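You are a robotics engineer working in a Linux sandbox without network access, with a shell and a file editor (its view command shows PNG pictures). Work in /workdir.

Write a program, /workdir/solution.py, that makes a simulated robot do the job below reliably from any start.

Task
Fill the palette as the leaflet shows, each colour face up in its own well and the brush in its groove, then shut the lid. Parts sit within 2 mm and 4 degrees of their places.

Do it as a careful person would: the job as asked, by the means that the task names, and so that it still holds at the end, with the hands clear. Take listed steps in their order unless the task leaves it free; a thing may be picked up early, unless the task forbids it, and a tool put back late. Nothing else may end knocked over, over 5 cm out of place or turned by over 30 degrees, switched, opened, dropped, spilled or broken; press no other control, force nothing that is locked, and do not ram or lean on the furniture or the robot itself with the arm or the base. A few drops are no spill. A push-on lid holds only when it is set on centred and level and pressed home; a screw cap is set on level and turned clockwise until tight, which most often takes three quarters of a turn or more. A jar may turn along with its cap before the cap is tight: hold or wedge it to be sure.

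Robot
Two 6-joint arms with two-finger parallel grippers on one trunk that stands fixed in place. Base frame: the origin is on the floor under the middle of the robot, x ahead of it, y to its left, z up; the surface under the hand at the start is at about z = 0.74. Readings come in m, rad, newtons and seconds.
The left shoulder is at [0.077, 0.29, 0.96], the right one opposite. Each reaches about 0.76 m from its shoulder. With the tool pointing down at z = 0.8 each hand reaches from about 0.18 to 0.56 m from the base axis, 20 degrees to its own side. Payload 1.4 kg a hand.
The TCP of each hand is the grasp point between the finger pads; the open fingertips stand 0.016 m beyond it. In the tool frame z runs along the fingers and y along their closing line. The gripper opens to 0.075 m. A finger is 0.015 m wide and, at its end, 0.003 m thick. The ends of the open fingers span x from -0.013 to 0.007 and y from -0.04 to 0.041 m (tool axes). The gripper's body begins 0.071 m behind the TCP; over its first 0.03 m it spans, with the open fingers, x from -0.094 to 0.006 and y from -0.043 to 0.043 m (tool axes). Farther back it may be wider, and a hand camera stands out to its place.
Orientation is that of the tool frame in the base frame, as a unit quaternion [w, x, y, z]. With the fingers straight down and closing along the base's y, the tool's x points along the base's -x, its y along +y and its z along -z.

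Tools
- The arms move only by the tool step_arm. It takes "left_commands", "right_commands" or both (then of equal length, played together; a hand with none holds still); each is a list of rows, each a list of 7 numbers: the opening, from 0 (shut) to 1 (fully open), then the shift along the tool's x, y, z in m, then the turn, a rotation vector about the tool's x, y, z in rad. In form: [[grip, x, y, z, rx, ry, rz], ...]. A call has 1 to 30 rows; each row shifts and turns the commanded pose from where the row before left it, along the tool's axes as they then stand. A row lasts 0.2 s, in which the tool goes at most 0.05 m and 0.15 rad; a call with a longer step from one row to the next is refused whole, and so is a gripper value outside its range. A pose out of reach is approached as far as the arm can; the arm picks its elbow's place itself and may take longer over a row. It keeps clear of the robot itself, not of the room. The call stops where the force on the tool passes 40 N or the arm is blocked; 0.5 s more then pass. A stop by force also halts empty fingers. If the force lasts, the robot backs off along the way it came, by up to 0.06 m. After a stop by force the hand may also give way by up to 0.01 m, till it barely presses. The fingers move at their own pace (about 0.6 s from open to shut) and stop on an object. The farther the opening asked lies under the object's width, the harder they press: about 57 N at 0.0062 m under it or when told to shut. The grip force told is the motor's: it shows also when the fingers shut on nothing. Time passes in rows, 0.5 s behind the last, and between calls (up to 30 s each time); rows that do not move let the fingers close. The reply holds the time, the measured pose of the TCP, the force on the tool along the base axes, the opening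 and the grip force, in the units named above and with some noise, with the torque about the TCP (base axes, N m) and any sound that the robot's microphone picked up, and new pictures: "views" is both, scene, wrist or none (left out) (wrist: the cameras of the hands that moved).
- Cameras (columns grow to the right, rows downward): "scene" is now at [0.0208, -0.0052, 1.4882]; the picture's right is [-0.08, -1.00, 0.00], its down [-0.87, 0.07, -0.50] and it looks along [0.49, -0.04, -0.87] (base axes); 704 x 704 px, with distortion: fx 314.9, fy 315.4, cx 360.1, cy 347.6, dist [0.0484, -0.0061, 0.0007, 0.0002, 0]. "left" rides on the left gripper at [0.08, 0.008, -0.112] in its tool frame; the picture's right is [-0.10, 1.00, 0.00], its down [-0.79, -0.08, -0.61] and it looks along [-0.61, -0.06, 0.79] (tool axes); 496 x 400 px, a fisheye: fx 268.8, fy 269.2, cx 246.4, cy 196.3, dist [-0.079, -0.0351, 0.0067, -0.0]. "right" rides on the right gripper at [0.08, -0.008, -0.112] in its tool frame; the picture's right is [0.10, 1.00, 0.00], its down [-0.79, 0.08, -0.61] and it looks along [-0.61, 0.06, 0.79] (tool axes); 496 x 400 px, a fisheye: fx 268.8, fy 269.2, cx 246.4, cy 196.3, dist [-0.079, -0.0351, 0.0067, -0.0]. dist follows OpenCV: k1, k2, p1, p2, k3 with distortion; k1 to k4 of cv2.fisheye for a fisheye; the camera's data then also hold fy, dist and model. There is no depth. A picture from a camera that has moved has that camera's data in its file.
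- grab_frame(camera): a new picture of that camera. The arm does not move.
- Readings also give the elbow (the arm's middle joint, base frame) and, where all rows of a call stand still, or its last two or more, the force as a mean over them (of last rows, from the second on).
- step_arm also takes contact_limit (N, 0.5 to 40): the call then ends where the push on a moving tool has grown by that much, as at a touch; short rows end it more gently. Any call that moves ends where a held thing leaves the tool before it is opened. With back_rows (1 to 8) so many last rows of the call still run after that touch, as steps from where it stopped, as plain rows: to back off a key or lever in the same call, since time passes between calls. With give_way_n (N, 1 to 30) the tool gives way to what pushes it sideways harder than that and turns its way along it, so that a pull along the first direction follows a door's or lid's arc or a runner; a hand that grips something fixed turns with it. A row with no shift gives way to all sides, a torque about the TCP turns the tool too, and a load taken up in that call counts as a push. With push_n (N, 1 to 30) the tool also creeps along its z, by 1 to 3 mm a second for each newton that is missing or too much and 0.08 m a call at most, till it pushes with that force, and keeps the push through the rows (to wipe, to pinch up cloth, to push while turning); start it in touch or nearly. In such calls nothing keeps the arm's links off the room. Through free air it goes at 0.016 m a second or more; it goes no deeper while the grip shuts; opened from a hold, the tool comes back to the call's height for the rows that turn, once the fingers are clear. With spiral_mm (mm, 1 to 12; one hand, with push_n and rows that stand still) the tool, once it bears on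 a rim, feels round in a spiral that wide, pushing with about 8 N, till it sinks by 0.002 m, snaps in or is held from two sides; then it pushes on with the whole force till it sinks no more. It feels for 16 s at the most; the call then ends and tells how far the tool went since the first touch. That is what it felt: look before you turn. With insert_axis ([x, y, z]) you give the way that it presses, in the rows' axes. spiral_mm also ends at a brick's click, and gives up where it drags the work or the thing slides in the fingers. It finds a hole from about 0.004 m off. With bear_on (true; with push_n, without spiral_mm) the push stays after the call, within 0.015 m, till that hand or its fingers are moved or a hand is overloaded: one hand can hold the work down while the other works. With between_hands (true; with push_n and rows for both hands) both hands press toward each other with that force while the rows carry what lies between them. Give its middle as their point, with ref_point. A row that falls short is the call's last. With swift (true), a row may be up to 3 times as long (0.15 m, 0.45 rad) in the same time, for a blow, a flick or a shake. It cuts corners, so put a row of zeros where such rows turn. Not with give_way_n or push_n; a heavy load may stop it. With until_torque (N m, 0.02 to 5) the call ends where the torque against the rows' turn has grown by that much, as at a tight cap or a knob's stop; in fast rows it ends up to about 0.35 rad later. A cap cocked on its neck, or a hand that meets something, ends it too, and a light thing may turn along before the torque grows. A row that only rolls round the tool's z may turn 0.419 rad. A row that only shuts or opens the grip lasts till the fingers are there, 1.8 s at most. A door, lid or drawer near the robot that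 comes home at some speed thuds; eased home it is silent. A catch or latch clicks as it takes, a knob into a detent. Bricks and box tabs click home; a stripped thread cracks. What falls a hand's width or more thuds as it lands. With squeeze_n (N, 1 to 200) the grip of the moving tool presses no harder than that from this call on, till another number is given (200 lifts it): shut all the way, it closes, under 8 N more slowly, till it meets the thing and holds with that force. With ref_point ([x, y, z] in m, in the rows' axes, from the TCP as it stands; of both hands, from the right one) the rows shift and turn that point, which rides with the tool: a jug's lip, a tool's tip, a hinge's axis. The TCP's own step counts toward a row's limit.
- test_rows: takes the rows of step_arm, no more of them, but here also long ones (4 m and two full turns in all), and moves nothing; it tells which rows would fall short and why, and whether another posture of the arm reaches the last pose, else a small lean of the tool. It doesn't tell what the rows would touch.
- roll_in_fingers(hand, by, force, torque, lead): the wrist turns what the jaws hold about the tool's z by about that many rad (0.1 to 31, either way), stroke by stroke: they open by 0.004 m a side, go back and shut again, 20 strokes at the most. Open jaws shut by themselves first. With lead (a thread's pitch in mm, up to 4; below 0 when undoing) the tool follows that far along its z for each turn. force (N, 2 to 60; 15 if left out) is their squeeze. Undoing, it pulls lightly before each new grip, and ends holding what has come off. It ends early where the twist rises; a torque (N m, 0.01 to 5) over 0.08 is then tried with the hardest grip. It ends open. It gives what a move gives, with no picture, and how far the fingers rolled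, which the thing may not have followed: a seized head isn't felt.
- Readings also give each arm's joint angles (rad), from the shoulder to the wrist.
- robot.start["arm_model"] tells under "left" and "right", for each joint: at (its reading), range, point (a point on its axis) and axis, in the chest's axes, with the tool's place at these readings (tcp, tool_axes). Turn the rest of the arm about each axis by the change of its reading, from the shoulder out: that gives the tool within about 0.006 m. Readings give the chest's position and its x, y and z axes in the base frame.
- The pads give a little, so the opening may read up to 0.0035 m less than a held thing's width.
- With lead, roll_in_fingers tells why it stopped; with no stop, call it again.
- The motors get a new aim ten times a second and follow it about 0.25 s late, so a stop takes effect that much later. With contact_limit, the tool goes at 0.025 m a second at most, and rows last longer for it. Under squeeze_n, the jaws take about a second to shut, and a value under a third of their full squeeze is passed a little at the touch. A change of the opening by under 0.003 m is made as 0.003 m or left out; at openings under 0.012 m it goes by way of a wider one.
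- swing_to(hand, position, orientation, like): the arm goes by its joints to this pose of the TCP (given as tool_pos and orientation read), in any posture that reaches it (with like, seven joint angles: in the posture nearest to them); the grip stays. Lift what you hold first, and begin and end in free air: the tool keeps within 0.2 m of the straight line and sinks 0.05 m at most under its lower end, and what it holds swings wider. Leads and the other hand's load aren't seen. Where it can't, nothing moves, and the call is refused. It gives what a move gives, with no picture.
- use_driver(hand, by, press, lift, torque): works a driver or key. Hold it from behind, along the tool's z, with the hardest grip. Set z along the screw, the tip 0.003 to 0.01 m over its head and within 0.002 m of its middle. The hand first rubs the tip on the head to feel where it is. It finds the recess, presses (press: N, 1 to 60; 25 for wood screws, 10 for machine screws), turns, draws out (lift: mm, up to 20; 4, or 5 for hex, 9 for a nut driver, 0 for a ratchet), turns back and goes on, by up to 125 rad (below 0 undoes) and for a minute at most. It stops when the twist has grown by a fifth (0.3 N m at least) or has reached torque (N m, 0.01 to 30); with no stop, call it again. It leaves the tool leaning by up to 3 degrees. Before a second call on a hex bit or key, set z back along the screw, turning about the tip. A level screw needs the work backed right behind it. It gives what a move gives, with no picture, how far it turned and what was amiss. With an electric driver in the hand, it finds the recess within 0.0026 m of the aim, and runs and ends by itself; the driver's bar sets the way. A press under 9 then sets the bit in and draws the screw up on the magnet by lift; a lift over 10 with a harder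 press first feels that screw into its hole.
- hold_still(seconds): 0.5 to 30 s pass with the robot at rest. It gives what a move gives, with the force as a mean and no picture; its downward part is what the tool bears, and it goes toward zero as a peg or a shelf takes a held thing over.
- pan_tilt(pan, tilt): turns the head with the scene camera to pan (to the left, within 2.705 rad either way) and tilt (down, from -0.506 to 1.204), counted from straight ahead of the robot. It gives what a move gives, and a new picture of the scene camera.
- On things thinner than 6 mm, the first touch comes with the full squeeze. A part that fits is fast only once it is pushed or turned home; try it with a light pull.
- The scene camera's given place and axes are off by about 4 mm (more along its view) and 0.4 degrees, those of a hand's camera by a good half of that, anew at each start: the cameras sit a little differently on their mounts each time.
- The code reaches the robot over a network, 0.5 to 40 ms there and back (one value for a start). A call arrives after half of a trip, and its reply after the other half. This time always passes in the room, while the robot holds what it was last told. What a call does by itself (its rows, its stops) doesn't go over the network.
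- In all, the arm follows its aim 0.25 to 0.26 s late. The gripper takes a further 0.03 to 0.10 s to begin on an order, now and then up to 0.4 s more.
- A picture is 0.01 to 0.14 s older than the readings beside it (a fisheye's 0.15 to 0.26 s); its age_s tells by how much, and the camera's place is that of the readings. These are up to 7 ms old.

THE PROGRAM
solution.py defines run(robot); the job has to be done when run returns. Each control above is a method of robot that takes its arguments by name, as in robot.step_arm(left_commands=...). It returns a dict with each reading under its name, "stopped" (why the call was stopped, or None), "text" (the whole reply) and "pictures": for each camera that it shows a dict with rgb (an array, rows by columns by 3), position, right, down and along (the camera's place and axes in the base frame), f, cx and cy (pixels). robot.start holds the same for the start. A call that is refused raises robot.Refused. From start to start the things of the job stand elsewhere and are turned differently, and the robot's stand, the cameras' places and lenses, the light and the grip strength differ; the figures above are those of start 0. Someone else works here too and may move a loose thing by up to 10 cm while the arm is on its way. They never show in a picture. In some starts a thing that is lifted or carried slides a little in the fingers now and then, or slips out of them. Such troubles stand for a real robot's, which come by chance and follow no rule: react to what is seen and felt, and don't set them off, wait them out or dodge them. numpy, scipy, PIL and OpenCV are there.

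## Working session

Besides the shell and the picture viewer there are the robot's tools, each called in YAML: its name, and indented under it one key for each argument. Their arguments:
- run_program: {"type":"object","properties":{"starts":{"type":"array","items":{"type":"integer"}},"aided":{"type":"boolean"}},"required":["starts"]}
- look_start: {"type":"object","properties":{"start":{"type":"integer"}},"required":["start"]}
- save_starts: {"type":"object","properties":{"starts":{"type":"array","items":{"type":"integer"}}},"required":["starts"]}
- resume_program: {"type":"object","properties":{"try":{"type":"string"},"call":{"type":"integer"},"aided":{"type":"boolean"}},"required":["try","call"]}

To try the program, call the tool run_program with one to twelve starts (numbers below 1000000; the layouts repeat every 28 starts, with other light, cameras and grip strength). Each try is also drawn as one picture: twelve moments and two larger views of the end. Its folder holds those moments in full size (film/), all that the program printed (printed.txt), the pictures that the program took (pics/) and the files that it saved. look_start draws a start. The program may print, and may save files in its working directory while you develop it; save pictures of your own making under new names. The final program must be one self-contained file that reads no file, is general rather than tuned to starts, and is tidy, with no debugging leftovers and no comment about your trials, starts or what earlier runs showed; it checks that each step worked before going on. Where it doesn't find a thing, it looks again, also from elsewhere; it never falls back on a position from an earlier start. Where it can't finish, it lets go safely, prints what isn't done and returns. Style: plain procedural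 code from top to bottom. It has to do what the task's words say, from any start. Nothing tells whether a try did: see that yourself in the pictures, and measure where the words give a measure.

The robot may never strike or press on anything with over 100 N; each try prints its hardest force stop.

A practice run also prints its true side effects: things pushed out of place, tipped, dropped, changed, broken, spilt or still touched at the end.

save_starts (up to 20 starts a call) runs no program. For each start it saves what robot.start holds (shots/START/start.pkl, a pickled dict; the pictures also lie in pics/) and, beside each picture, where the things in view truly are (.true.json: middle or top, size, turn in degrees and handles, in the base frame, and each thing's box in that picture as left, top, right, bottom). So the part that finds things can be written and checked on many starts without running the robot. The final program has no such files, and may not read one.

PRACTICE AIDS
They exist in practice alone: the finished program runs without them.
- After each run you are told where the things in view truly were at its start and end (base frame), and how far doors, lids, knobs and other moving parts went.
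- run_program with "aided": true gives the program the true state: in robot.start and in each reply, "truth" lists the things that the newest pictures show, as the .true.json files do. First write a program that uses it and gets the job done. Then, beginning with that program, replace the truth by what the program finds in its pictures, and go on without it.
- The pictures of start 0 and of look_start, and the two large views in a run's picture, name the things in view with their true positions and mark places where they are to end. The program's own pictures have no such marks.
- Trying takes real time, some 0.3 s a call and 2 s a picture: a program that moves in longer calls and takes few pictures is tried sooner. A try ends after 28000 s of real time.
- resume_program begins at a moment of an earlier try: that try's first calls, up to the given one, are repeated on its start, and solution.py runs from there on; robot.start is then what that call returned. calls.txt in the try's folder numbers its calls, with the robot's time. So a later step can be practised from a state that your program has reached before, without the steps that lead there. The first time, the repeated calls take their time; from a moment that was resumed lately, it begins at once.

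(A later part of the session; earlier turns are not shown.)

```bash
cd /workdir && sed -n 1080,1420p solution.py
```

```text
        move(job, hand, [stand_off(hand, job.case, hand.command, hand.opening, 0.01)], pace=0.008)
        travel(job, hand, job.case, aim_poses(aim)[0])


# ---------------------------------------------------------------- looking

def find_case_from_head(job):
    """The case's pose in the head camera's newest picture, or None."""
    searches = [((0.45, 0, TABLE_Z + CASE_HEIGHT), (0.25, 0.4), np.radians(np.arange(0, 360, 5)))]
    if job.case:
        searches.insert(0, (job.case.pose[:3, 3], (0.012, 0.012), [yaw_of(job.case.pose)]))
    for search in searches:
        score, pose = spot_case(job.scene, job.parts, *search)
        if score > (0.55 if search is searches[-1] else job.case_score - 0.1):
            job.case_score = score
            pose = fit_case(job.scene, job.parts, pose, (3, 2, 1.5))[0]
            return flat_frame(*pose[:2, 3], TABLE_Z + CASE_HEIGHT, yaw_of(pose))
    return None


def doubt_of(job, case, part, missed=()):
    """How much a match for the part is doubted at each place.

    Parts that are in must not be taken for it, nor the case's blank corners for the cream pan,
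    and a place is doubted more for each close look that has missed the part there.
    """
    decoys = [(*other.well, 0.014) for other in job.parts if other.placed]
    decoys += [(x, -0.041, 0.018) for x in (-0.094, 0.094) if part.name == "cream"]
    places = [(*carry(case.pose, [x, y, 0])[:2], radius, 1.0) for x, y, radius in decoys]
    places += [(*pose[:2, 3], 0.025, 0.1) for pose in missed]
    return lambda x, y: sum(weight * (np.hypot(x - a, y - b) < radius) for a, b, radius, weight in places)


def well_is_empty(job, part):
    """Whether the head camera's newest picture shows the dark floor of the part's well."""
    line = np.outer(np.linspace(-0.5, 0.5, 9), [part.shape.well[0], 0, 0])
    colours = sample(job.scene.rgb, project(job.scene, carry(job.case.pose @ seat_of(part), line))[None])
    return np.median(colours.max(-1)) < (0.35 + max(part.colour)) / 2


def find_part_from_head(job, part):
    """The part's pose in the head camera's newest picture, or None."""
    level, doubt = TABLE_Z + part.shape.lying, doubt_of(job, job.case, part, part.missed)
    if part.loose and not well_is_empty(job, part):
        seat = job.case.pose @ seat_of(part)
        score, pose = spot_part(job.scene, part, seat[:3, 3], (0.015, 0.015), ALL_YAWS, doubt)
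        return pose if score > 0.5 else seat
    score, pose = spot_part(job.scene, part, (0.43, 0, level), (0.25, 0.6), ALL_YAWS, doubt)
    if part.pose is not None:
        near_score, near_pose = spot_part(job.scene, part, (*part.pose[:2, 3], level), (0.03, 0.03), ALL_YAWS, doubt)
        if near_score + 0.25 > score:
            score, pose = near_score + 0.1, near_pose
    return pose if score > 0.35 else None


def find_part_from_hands(job, part):
    """The part's pose as the hand cameras show it from several places over the table, or None."""
    best_score, best = 0.45, None
    for hand in job.hands:
        for x, y, yaw, lean in ((0.33, 0.42, 0.3, 0.1), (0.45, 0.38, 0.0, 0.5), (0.47, 0.16, -0.3, 0.5),
                                (0.44, 0.02, -0.6, 0.5), (0.3, 0.1, -0.6, 0.1)):
            lookout = aim_poses([x, y * hand.side, OVER_THE_LID, yaw * hand.side, lean, 0])[0]
            if travel(job, hand, job.case, lookout, grip=FULL_OPENING, look=True):
                see_case(job, hand, search=True)
                below = (max(x, 0.38), y * hand.side, TABLE_Z + part.shape.lying)
                doubt = doubt_of(job, hand.case, part, part.missed)
                score, pose = spot_part(hand.view, part, below, (0.17, 0.17), ALL_YAWS, doubt)
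                if score > best_score and track_part(hand, part, pose, loose_slack(part.shape), 0.65) is not None:
                    best_score, best = score, pose
        hand.case = job.case
        park(job, hand)
    return best


def note_case(job, pose):
    """Take it that the case stands at pose, for both hands too."""
    job.case = SimpleNamespace(pose=pose, lid=LID_OPEN)
    for hand in job.hands:
        hand.case = job.case


def note_place(job, part, pose):
    """Take it that the part lies at pose, if that is given; tells whether it is."""
    if pose is None:
        return False
    if part.failed and not close_to(pose, part.pose, 0.02, np.inf):
        part.failed = []
    part.pose = pose
    part.loose = (abs(carry(inverse(job.case.pose), pose[:3, 3])[:2]) < CASE_HALF).all()
    return True


def survey(job, part=None):
    """Park the hands and find the case, and the part if one is named, with the head camera."""
    for hand in job.hands:
        park(job, hand)
    for pan, tilt in ((0.0, 1.0), (0.35, 0.9), (-0.35, 0.9), (0.0, 1.2)):
        job.scene = head_view(job.robot.pan_tilt(pan=pan, tilt=tilt)["pictures"]["scene"])
        pose = find_case_from_head(job)
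        if pose is None:
            continue
        if not job.case or not close_to(pose, job.case.pose, 0.008, 0.06):
            note_case(job, pose)
        if part is None or note_place(job, part, find_part_from_head(job, part)):
            return True
    return False


def close_to(pose, other, distance, angle, period=2 * np.pi):
    return (np.linalg.norm(pose[:2, 3] - other[:2, 3]) < distance
            and abs(wrap(yaw_of(pose) - yaw_of(other), period)) < angle)


def calibrate(job, hand):
    """Measure the hand camera's white and its true place on the gripper.

    The brightest of several pictures shows the dark fingers against a light ground.
    """
    brightest = 0
    for index, (y, yaw) in enumerate(((0.05, -0.6), (0.25, -0.9), (0.12, 0.1), (0.36, 0.6), (-0.03, -1.1))):
        pose = aim_poses([0.29, y * hand.side, 0.9, yaw * hand.side, 0.05, 0])[0]
        if not travel(job, hand, job.case, pose, grip=FULL_OPENING, look=True):
            continue
        if np.isscalar(brightest):
            hand.white = table_white(hand.view).astype(np.float32)
        view = hand_view(hand, hand.view.picture)
        view.rgb = brightest = np.maximum(brightest, view.rgb)
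        mount, share = fit_mount(view)
        if share > 0.6:
            hand.mount = mount
        if share > 0.8 and index >= 2:
            break
    park(job, hand)


def on_ray(view, seen, point, normal=None):
    """The pose slid along the camera's ray into a plane through point.

    A pan's bearing is seen much better than its distance. Without a normal the distance is kept.
    """
    eye = view.camera[:3, 3]
    ray = seen[:3, 3] - eye
    normal = ray if normal is None else normal
    return frame(eye + ray * ((point - eye) @ normal) / (ray @ normal), seen[:3, :3])


def track_part(hand, part, guess, slack, least=0.55):
    """The part's pose in the hand's newest picture, where it is near guess; else None."""
    fits = [fit_part(hand.view, part, guess, NARROW, slack),
            fit_part(hand.view, part, guess, NARROW, slack, by_colour=False),
            fit_part(hand.view, part, guess, WIDE, slack)]
    pose, share = fits[np.argmax([share - doubt for (_, share), doubt in zip(fits, (0, 0.15, 0.1))])]
    return pose if share > least else None


def see_part(job, hand, part, guess):
    """Search the hand's newest picture for the part; gives its pose, turned like guess, or None."""
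    yaws = yaw_of(guess) + np.radians(np.arange(-20, 21, 5))
    score, pose = spot_part(hand.view, part, guess[:3, 3], (0.045, 0.045), yaws, doubt_of(job, hand.case, part))
    if score < 0.35:
        return None
    if part.shape is ROUND:
        pose = flat_frame(*pose[:3, 3], yaw_of(guess))
    return track_part(hand, part, pose, loose_slack(part.shape))


def see_held(hand):
    """Check that the part is still in the jaws, and see in the newest picture how it sits there."""
    part, grasp, view = hand.held, hand.grasp, hand.view
    if hand.opening < grasp.width - 0.004:
        return False
    grasp.tool = between_jaws(grasp, grasp.tool)
    before = view.tool @ inverse(grasp.tool)
    seen = track_part(hand, part, before, held_slack(part, grasp))
    if seen is not None:
        grasp.tool = between_jaws(grasp, inverse(on_ray(view, seen, before[:3, 3])) @ view.tool)
    return seen is not None or part.name == "cream"  # In the gripper's shadow its outline may not show.


def free_of_held(hand):
    """What of the hand's newest picture is hidden neither by the gripper nor by the part that it holds."""
    view, free = hand.view, hand.view.free.copy()
    if hand.held:
        blank_out(free, view, carry(view.tool @ inverse(hand.grasp.tool), body_points(hand.held.shape)), 2)
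    return free


def see_case(job, hand, search=False):
    """Bring the hand's idea of the case's pose up to date from its newest picture."""
    view, pose, free = hand.view, hand.case.pose, free_of_held(hand)
    if search:
        yaws = yaw_of(pose) + np.radians(np.arange(-8, 9, 4))
        score, pose = spot_case(view, job.parts, pose[:3, 3], (0.07, 0.07), yaws, free)
        if score < 0.45:
            return False
    pose, share = fit_case(view, job.parts, pose, WIDE if search else NARROW, free)
    if share < 0.93:
        pose, share = max((pose, share), fit_case(view, job.parts, pose, WIDE, free), key=lambda fit: fit[1])
    found_again = search and close_to(pose, hand.case.pose, 0.006, 0.05)
    if share < (0.55 if found_again else 0.67):
        return not search and see_case(job, hand, search=True)
    hand.case = SimpleNamespace(pose=pose, lid=hand.case.lid)
    return True


def case_has_moved(job, hand):
    """Whether the hand's newest picture clearly shows the case at a new place, which is then noted."""
    def spot(distance, degrees):
        yaws = yaw_of(job.case.pose) + np.radians(np.arange(-degrees, degrees + 1, 6))
        return spot_case(hand.view, job.parts, job.case.pose[:3, 3], (distance, distance), yaws, free_of_held(hand))

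    score, pose = spot(0.13, 30)
    moved = score > max(0.5, spot(0.03, 12)[0] + 0.2)
    if moved:
        note_case(job, pose)
    return moved


def case_is_near(job, hand):
    """Whether the hand's newest picture shows the case about where the head camera last saw it."""
    if see_case(job, hand, search=True) and close_to(hand.case.pose, job.case.pose, 0.04, 0.2):
        return True
    case_has_moved(job, hand)
    return False


def pose_on_case(hand, part, seen, sunk=True):
    """The pose of a pan that lies on the case: on its face, tipped into a well or, if it may be, sunk in one."""
    case = hand.case.pose

    def at_height(height):
        return on_ray(hand.view, seen, carry(case, height * UP), case[:3, 2])

    low = inverse(case) @ at_height(part.shape.seated)
    if tilt_of(low) < LEVEL:
        in_a_well = min(np.linalg.norm(low[:2, 3] - well) for _, well, _ in LEAFLET.values()) < CENTRED
        return at_height(part.shape.seated if sunk and in_a_well else part.shape.height)
    low_edge = -(outline(part.shape, part.shape.half)[0] @ low[2, :3]).min()
    return at_height(min(part.shape.seated + low_edge, part.shape.height))


def pan_off_seat(hand, part):
    """The pan's pose relative to its seat as the hand's newest picture shows it, or None."""
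    seat = hand.case.pose @ seat_of(part)
    fits = [fit_part(hand.view, part, seat, reaches, loose_slack(part.shape, 0.2))
            for reaches in (NARROW[1:], NARROW, WIDE)]
    seen, share = max(fits, key=lambda fit: fit[1])
    free = inverse(seat) @ seen
    off = inverse(seat) @ on_ray(hand.view, seen, seat[:3, 3], seat[:3, 2])
    if share < 0.7:
        return None
    if tilt_of(off) < LEVEL and np.hypot(*off[:2, 3]) < CENTRED and free[2, 3] < 0.004:
        return off
    return inverse(seat) @ pose_on_case(hand, part, seen, sunk=False)


def brush_off_seat(job, part):
    """The brush's pose relative to its seat, or None.

    It is seen from the front, where an end that rests on the rim stands out as if turned.
    """
    _, pose, hand = min(((*plan_front_view(hand, part), hand) for hand in job.hands), key=lambda plan: plan[0])
    park(job, *(other for other in job.hands if other is not hand))
    if not (travel(job, hand, hand.case, pose, look=True) and case_is_near(job, hand)):
        return None
    view, seat = hand.view, hand.case.pose @ seat_of(part)

    def back_and_ends(pose):
        back, _, *ends = part_edges(view, part, pose, view.free)
        return [back, *ends]

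    seen, share = fit_pose(view, seat, back_and_ends, WIDE, (0.02, 0.02, 1e-5, 1e-4, 1e-4, 0.3))
    return inverse(seat) @ seen if share > 0.7 else None


def is_seated(part, off):
    if part.shape is BRUSH:
        handle = np.outer([-1, 1], [part.shape.face[0], 0, 0])
        return abs(carry(off, handle) - handle)[:, :2].max() < 0.003
    return tilt_of(off) < LEVEL and np.hypot(*off[:2, 3]) < CENTRED and off[2, 3] < 0.001


def way_to_seat(part, off):
    """Along which way in the case's frame the part is best pushed, and how short it is of its seat."""
    way = unit((off[:3, 2] if tilt_of(off) > LEVEL else -off[:3, 3]) * [1, 1, 0])
    if part.shape is not ROUND:
        axis = 0 if part.shape is BRUSH else abs(way).argmax()
        way = np.eye(3)[axis] * np.copysign(1, way[axis])
    return way, max(-off[:3, 3] @ way, ASIDE)


def check_seat(job, hand, part):
    """See whether a part that lies on the case sits in its well; gives its pose relative to its seat, or None.

    A pan is judged by the hand's newest picture.
    """
    if part.shape is BRUSH:
        off = brush_off_seat(job, part)
    else:
        off = pan_off_seat(hand, part) if see_case(job, hand) else None
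    if off is not None and is_seated(part, off):
        part.placed, part.loose = True, False
    return off


# ---------------------------------------------------------------- taking and placing

def grasp_pose(hand, part, grasp, seen, on_case):
    """The tool's pose for taking the part, square to what it lies on."""
    normal = hand.case.pose[:3, 2] if on_case else seen[:3, 2] if tilt_of(seen) < 0.13 else UP
    if part.shape is BRUSH:
        normal = unit(UP - seen[:3, 0] * seen[2, 0])
    sideways = unit(np.cross(normal, seen[:3, 0]))
    position = seen[:3, 3]
    if on_case:
        too_low = part.shape.bite + 0.0005 - carry(inverse(hand.case.pose), position)[2]
        position = position + normal * (too_low if part.shape is BRUSH else max(too_low, 0))
    return frame(position, np.c_[np.cross(sideways, normal), sideways, normal]) @ grasp.tool


def take(job, hand, part, grasp):
    """Pick the part up; tells whether the hand now holds it."""
    on_case = part.loose
    opening = grasp.width + (0.008 if on_case else 0.012)
    pose = best_taking(job, hand, part, grasp)[1]
    part.failed.append(pose @ grasp.tool)
    above = stand_off(hand, job.case, pose @ grasp.tool, opening, 0.045)
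    if not travel(job, hand, job.case, above, grip=opening, look=True):
        return False
    if on_case and not see_case(job, hand, search=True):
        return False
    if on_case and part.shape is not BRUSH:
        check_seat(job, hand, part)
    seen = None if part.placed else see_part(job, hand, part, pose)
    if seen is None:
        part.missed.append(pose)
        return False
    part.missed = []
    case = hand.case if on_case else SimpleNamespace(
        pose=shifted(job.case.pose, seen[:3, 3] - pose[:3, 3]), lid=job.case.lid)
    if not np.isfinite(awkwardness(hand, case, grasp_pose(hand, part, grasp, seen, on_case)[None], opening)[0]):
```

```bash
cd /workdir && sed -n 1420,1760p solution.py; grep -nE "DEV|say\(|dev_|open\(|truth" solution.py
```

```text
    if not np.isfinite(awkwardness(hand, case, grasp_pose(hand, part, grasp, seen, on_case)[None], opening)[0]):
        return False
    seen = come_round(job, hand, part, grasp, seen, on_case)
    if seen is not None:
        move(job, hand, grip=0, rest=7, squeeze_n=SQUEEZE, look=True)
        hand.held, hand.grasp = part, SimpleNamespace(**{**vars(grasp), "tool": inverse(seen) @ hand.reading})
        if abs(hand.opening - grasp.width) > 0.004 or not see_held(hand):
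            hand.held = None
            move(job, hand, grip=opening, rest=3)
        else:
            part.loose = False
    back_off(job, hand, case)
    return still_held(hand)


def feel_face(job, hand, part, grasp, seen):
    """Touch the ground beside the pan, which tells its height better than the camera does.

    Gives a point on its face and its normal, or None. A finger that stops high may stand
    on a tray's rim, so the jaws are then narrowed for a second, firmer touch.
    """
    pose = grasp_pose(hand, part, grasp, seen, False)
    normal = seen[:3, 2] if tilt_of(seen) < 0.13 else UP
    for again in (False, True):
        if again:
            relax(job, hand, 1.0)
            if settle(job, hand, shifted(pose, 0.007 * UP), (0.001, 0.002), in_air=True):
                return None
            move(job, hand, grip=grasp.width + 0.005, rest=3)
        beside = pose[:3, 3] - hand.reading[:3, 3]
        if not touch_down(job, hand, beside * [0.7, 0.7, 1] - 0.005 * UP, 0.02, stalls=1 + again):
            return None
        face = lowest_tip(hand, normal) + normal * (part.shape.height + 0.0004)
        if (face - seen[:3, 3]) @ normal < (0.0065 if again else 0.003):
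            return face, normal
    return None


def come_round(job, hand, part, grasp, seen, on_case):
    """Bring the open fingers round the part; gives its pose, or None if that fails."""
    def goal():
        return grasp_pose(hand, part, grasp, seen, on_case)

    def look_again(point=None, normal=None):
        move(job, hand, look=True)
        now = track_part(hand, part, seen, loose_slack(part.shape))
        if now is None or part.shape is BRUSH:
            return now
        if on_case:
            return pose_on_case(hand, part, now) if see_case(job, hand) else None
        return now if point is None else on_ray(hand.view, now, point, normal)

    if settle(job, hand, shifted(goal(), 0.011 * UP), (0.002, 0.002), in_air=True):
        return None
    seen = look_again()
    if seen is not None and part.shape is not BRUSH and not on_case:
        face = feel_face(job, hand, part, grasp, seen)
        if face is None:
            return None
        seen = look_again(*face)
        relax(job, hand, 1.0)
    for _ in range(3):
        if seen is None or settle(job, hand, goal(), (0.0012, 0.0009)):
            return None
        seen = look_again(seen[:3, 3])
        if seen is not None:
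            miss = (carry(hand.reading, TIP) - carry(goal(), TIP)) @ seen[:3, :3]
            if np.hypot(*miss[:2]) < 0.002 and abs(miss[2]) < 0.0013:
                return seen
    return None


def still_held(hand):
    if hand.held and hand.opening < hand.grasp.width - 0.004:
        hand.held = None
    return hand.held is not None


def let_go(job, hand, case):
    relax(job, hand)
    move(job, hand, grip=hand.grasp.width + 0.005, rest=3)
    hand.held = None
    back_off(job, hand, case, look=True)


def set_down(job, hand):
    """Leave the held part on bare table, to be taken afresh."""
    part = hand.held
    for _ in range(2):
        pose = plan_set_down(job, hand)
        if travel(job, hand, job.case, shifted(pose, CARRY_HEIGHT * UP)) or not still_held(hand):
            break
        back_off(job, hand, job.case)
    if still_held(hand):
        touch_down(job, hand, (0.012 - CARRY_HEIGHT) * UP, 0.06)
        part.pose, part.failed = hand.reading @ inverse(hand.grasp.tool), []
        part.set_downs += 1
        let_go(job, hand, job.case)


def approach_well(job, hand):
    """Carry the part to a look at the case from near its well; gives its angle there, or None."""
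    part, angle = hand.held, None
    for _ in range(4):
        cost, best = best_entry(hand, hand.case, part, hand.grasp, angle)
        if not np.isfinite(cost):
            return None
        if angle is not None and abs(wrap(best - angle)) < 0.2:
            return best
        angle = best
        pose = hand.case.pose @ laid_on_rim(part, angle) @ hand.grasp.tool
        above = stand_off(hand, hand.case, pose, hand.opening, CARRY_HEIGHT - 0.004)
        arrived = travel(job, hand, hand.case, above, watch=True, look=True)
        if not still_held(hand) or (arrived and not see_held(hand)):
            return None
        if not (arrived and case_is_near(job, hand)):
            angle = None
            if not survey(job):
                return None
    return None


def ways_home(hand, angle):
    """Along which ways, in the case's frame, a finger and then the shut tips are to push the held part home.

    A way that is not needed is zero.
    """
    part = hand.held
    forward, left, _ = turn(UP * (angle + hand.grasp.turn)).T
    sideways = left * np.copysign(part.shape is not BRUSH, left[1])
    if part.shape is ROUND:
        return sideways, np.zeros(3)
    return sideways, min(forward, -forward, key=lambda way: plan_push(hand, hand.case, part, way, ASIDE)[0] - way[1])


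def lay_on_rim(job, hand, angle, offset):
    """Lower the held part onto its well's rim, so far off its middle; tells whether that worked."""
    def goal(gap):
        return hand.case.pose @ laid_on_rim(hand.held, angle, offset + gap * UP) @ hand.grasp.tool

    for gap, slack in [(0.01, (0.002, 0.002))] + [(0.004, (0.001, 0.0015))] * 3:
        if settle(job, hand, goal(gap), slack, in_air=True):
            return False
        move(job, hand, look=True)
        if not (see_held(hand) and see_case(job, hand)):
            return False
        if gap < 0.005 and np.linalg.norm(carry(goal(gap), TIP)[:2] - carry(hand.reading, TIP)[:2]) < 0.0015:
            break
    return not settle(job, hand, goal(0.001), (0.001, 0.001), tries=6)


def lower_fingers(job, hand, pose, opening):
    """Bring the fingers down to this pose in the case's frame, looking on the way; tells whether they got there."""
    above = stand_off(hand, hand.case, hand.case.pose @ pose, opening, CARRY_HEIGHT)
    if not (travel(job, hand, hand.case, above, watch=True, grip=opening, look=True) and case_is_near(job, hand)):
        return False
    for rise in (0.014, 0.008):
        before = hand.case.pose
        if settle(job, hand, shifted(before @ pose, rise * UP), (0.002, 0.002), in_air=True):
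            return False
        move(job, hand, look=True)
        if not (see_case(job, hand) and close_to(hand.case.pose, before, 0.008, 0.05)):
            return False
    return not settle(job, hand, hand.case.pose @ pose, (0.002, 0.001), tries=6)


def push_home(job, hand, part, way, short):
    """Push a part that lies so short of its well along way with the shut fingertips."""
    cost, pose = plan_push(hand, hand.case, part, way, short)
    if not np.isfinite(cost):
        return
    if lower_fingers(job, hand, shifted(pose, -(short + 0.004) * way), 0):
        sweep(job, hand, shifted(pose, 0.005 * way), way)
    back_off(job, hand, hand.case)


def work_in(job, hand, part, way):
    """Push the part, which the hand has just left at its well, till it is seen to be seated."""
    lookout, opening, short = inverse(hand.case.pose) @ hand.command, hand.grip, ASIDE
    for _ in range(4):
        if way.any():
            push_home(job, hand, part, way, short)
            if part.shape is not BRUSH:
                travel(job, hand, hand.case, hand.case.pose @ lookout, grip=opening, look=True)
        off = check_seat(job, hand, part)
        if part.placed or off is None or np.linalg.norm(off[:2, 3]) > 0.015:
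            return
        way, short = way_to_seat(part, off)


def insert(job, hand):
    """Put the held part into its well.

    The arm cannot hit a well that is so tight. So the part is laid on the rim, a little aside,
    and pushed across: it tips into the well, whose wall then guides it home.
    """
    part = hand.held
    for _ in range(3):
        angle = approach_well(job, hand)
        if angle is None:
            return
        sideways, lengthways = ways_home(hand, angle)
        if lay_on_rim(job, hand, angle, -ASIDE * (sideways + lengthways)):
            move(job, hand, grip=hand.grasp.width + 0.005, rest=3)
            hand.held, part.pose, part.loose = None, job.case.pose @ seat_of(part), True
            if sideways.any():
                end = laid_on_rim(part, angle, 0.005 * sideways - ASIDE * lengthways) @ hand.grasp.tool
                sweep(job, hand, end, sideways)
            back_off(job, hand, hand.case, look=True)
            work_in(job, hand, part, lengthways)
            return
        back_off(job, hand, hand.case)
        if not still_held(hand):
            return


def pull_case_nearer(job):
    """Pinch a wall of the case and draw it a little toward the robot."""
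    cost, pinch, hand = min(((*plan_case_pull(job, hand), hand) for hand in job.hands), key=lambda plan: plan[0])
    if not np.isfinite(cost):
        return
    if lower_fingers(job, hand, pinch, WALL_OPENING):
        move(job, hand, grip=0, rest=7, squeeze_n=SQUEEZE)
        start = hand.reading
        for _ in range(30 if hand.opening > 0.003 else 0):
            job.pulled = True
            gone = hand.reading[:3, 3] - start[:3, 3]
            if gone @ unit(CASE_PULL) > np.linalg.norm(CASE_PULL) or hand.opening < 0.003:
                break
            step = 0.004 * unit(CASE_PULL) - np.clip(0.5 * (gone[2] - 0.001), -0.002, 0.002) * UP
            if move(job, hand, [shifted(hand.command, step)]):
                break
        relax(job, hand, 0.8)
        move(job, hand, grip=WALL_OPENING, rest=3)
        note_case(job, shifted(job.case.pose, (hand.reading - start)[:3, 3] * [1, 1, 0]))
    back_off(job, hand, hand.case)


def bring_within_reach(job):
    """Pull the case nearer if a step is hard to reach and that helps; a second time only if it must be."""
    for _ in range(3):
        if job.in_reach is job.case:
            return
        cost = hardest_step(job, np.zeros(3))
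        if cost > HOPELESS_COST or (cost > HARD_COST and not job.pulled and hardest_step(job, CASE_PULL) < 0.8 * cost):
            pull_case_nearer(job)
            survey(job)
        else:
            job.in_reach = job.case


def transfer(job, part, search):
    """One go at bringing the part into its well, or at least to a better place for that."""
    bring_within_reach(job)
    found = survey(job, part)
    if search or not found:
        found = note_place(job, part, find_part_from_hands(job, part)) or found
    if found and part.shape is BRUSH and part.loose:
        check_seat(job, None, part)
        found = not part.placed and survey(job, part)
    plan = plan_transfer(job, part) if found else None
    if plan is None:
        return
    hand, grasp, stop_over = plan
    if take(job, hand, part, grasp) and not stop_over:
        insert(job, hand)
    if still_held(hand):
        set_down(job, hand)


# ---------------------------------------------------------------- the lid

def shut_lid(job):
    """Lead the lid down from behind and press it till its catch clicks."""
    if not survey(job):
        return False
    case = job.case
    cost, aims, hand = best_lid_push(job, case)
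    behind = shifted(aim_poses(aims[0])[0], 0.025 * case.pose[:3, 1])
    if not (np.isfinite(cost) and travel(job, hand, case, stand_off(hand, case, behind, 0, 0.05), grip=0)):
        return False
    job.scene = head_view(job.robot.grab_frame(camera="scene")["pictures"]["scene"])
    now = find_case_from_head(job)
    if now is not None and not close_to(now, case.pose, 0.015, 0.1):
        return False
    hand.heard = ""
    move(job, hand, [behind], pace=0.008)
    move(job, hand, aim_poses(aims[:-2]), pace=0.008)
    down = SimpleNamespace(pose=case.pose, lid=0.0)
    presses = np.array([[*carry(case.pose, [x, -0.045, 0.025]), aims[-1, 3], lean, 0]
                        for x in np.arange(-0.06, 0.061, 0.02) for lean in np.radians(np.arange(0, 41, 5))])
    costs = awkwardness(hand, down, aim_poses(presses), 0)
    costs += 20 * abs(carry(inverse(case.pose), presses[:, :3])[:, 0])
    move(job, hand, aim_poses(presses[costs.argmin()]), pace=0.01)
    for _ in range(30):
        if move(job, hand, [shifted(hand.command, -0.004 * UP)], rest=2) or "click" in hand.heard:
            break
    back_off(job, hand, down)
    if "click" in hand.heard:
        job.case = down
    return job.case is down


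# ---------------------------------------------------------------- the job

def fill(job):
    """Bring the parts into their wells in the leaflet's order; tells whether all are in."""
    for part in job.parts:
        for go in range(MOST_TRIES):
            if not part.placed:
                transfer(job, part, search=go % 5 == 4)
        if not part.placed:
            return False
    return True


def run(robot):
    parts = [SimpleNamespace(name=name, shape=shape, well=well, colour=colour, pose=None,
                             placed=False, loose=False, failed=[], missed=[], set_downs=0)
             for name, (shape, well, colour) in LEAFLET.items()]
    hands = [new_hand(robot.start, "left", 1), new_hand(robot.start, "right", -1)]
    job = SimpleNamespace(robot=robot, hands=hands, parts=parts, scene=None,
                          case=None, case_score=0, in_reach=None, pulled=False)
    if not survey(job):
        print("Nothing is done: the palette was not found.")
        return
    for hand in hands:
        calibrate(job, hand)
    filled = fill(job)
    if filled and survey(job):
        for part in parts:
            if well_is_empty(job, part):
                part.placed, part.loose = False, True
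        filled = fill(job)
    shut = filled and any(shut_lid(job) for _ in range(3))
    for hand in hands:
        park(job, hand)
    if not shut:
        print("Not done:", ", ".join([part.name for part in parts if not part.placed] + ["shutting the lid"]))
```

```bash
cd /workdir && cp solution.py old/final_036.py && md5sum solution.py && python -m pyflakes solution.py 2>&1 | head
```

```text
d4a10b29a139a79188a0ad1e343f0404  solution.py
python3.13: No module named pyflakes
```

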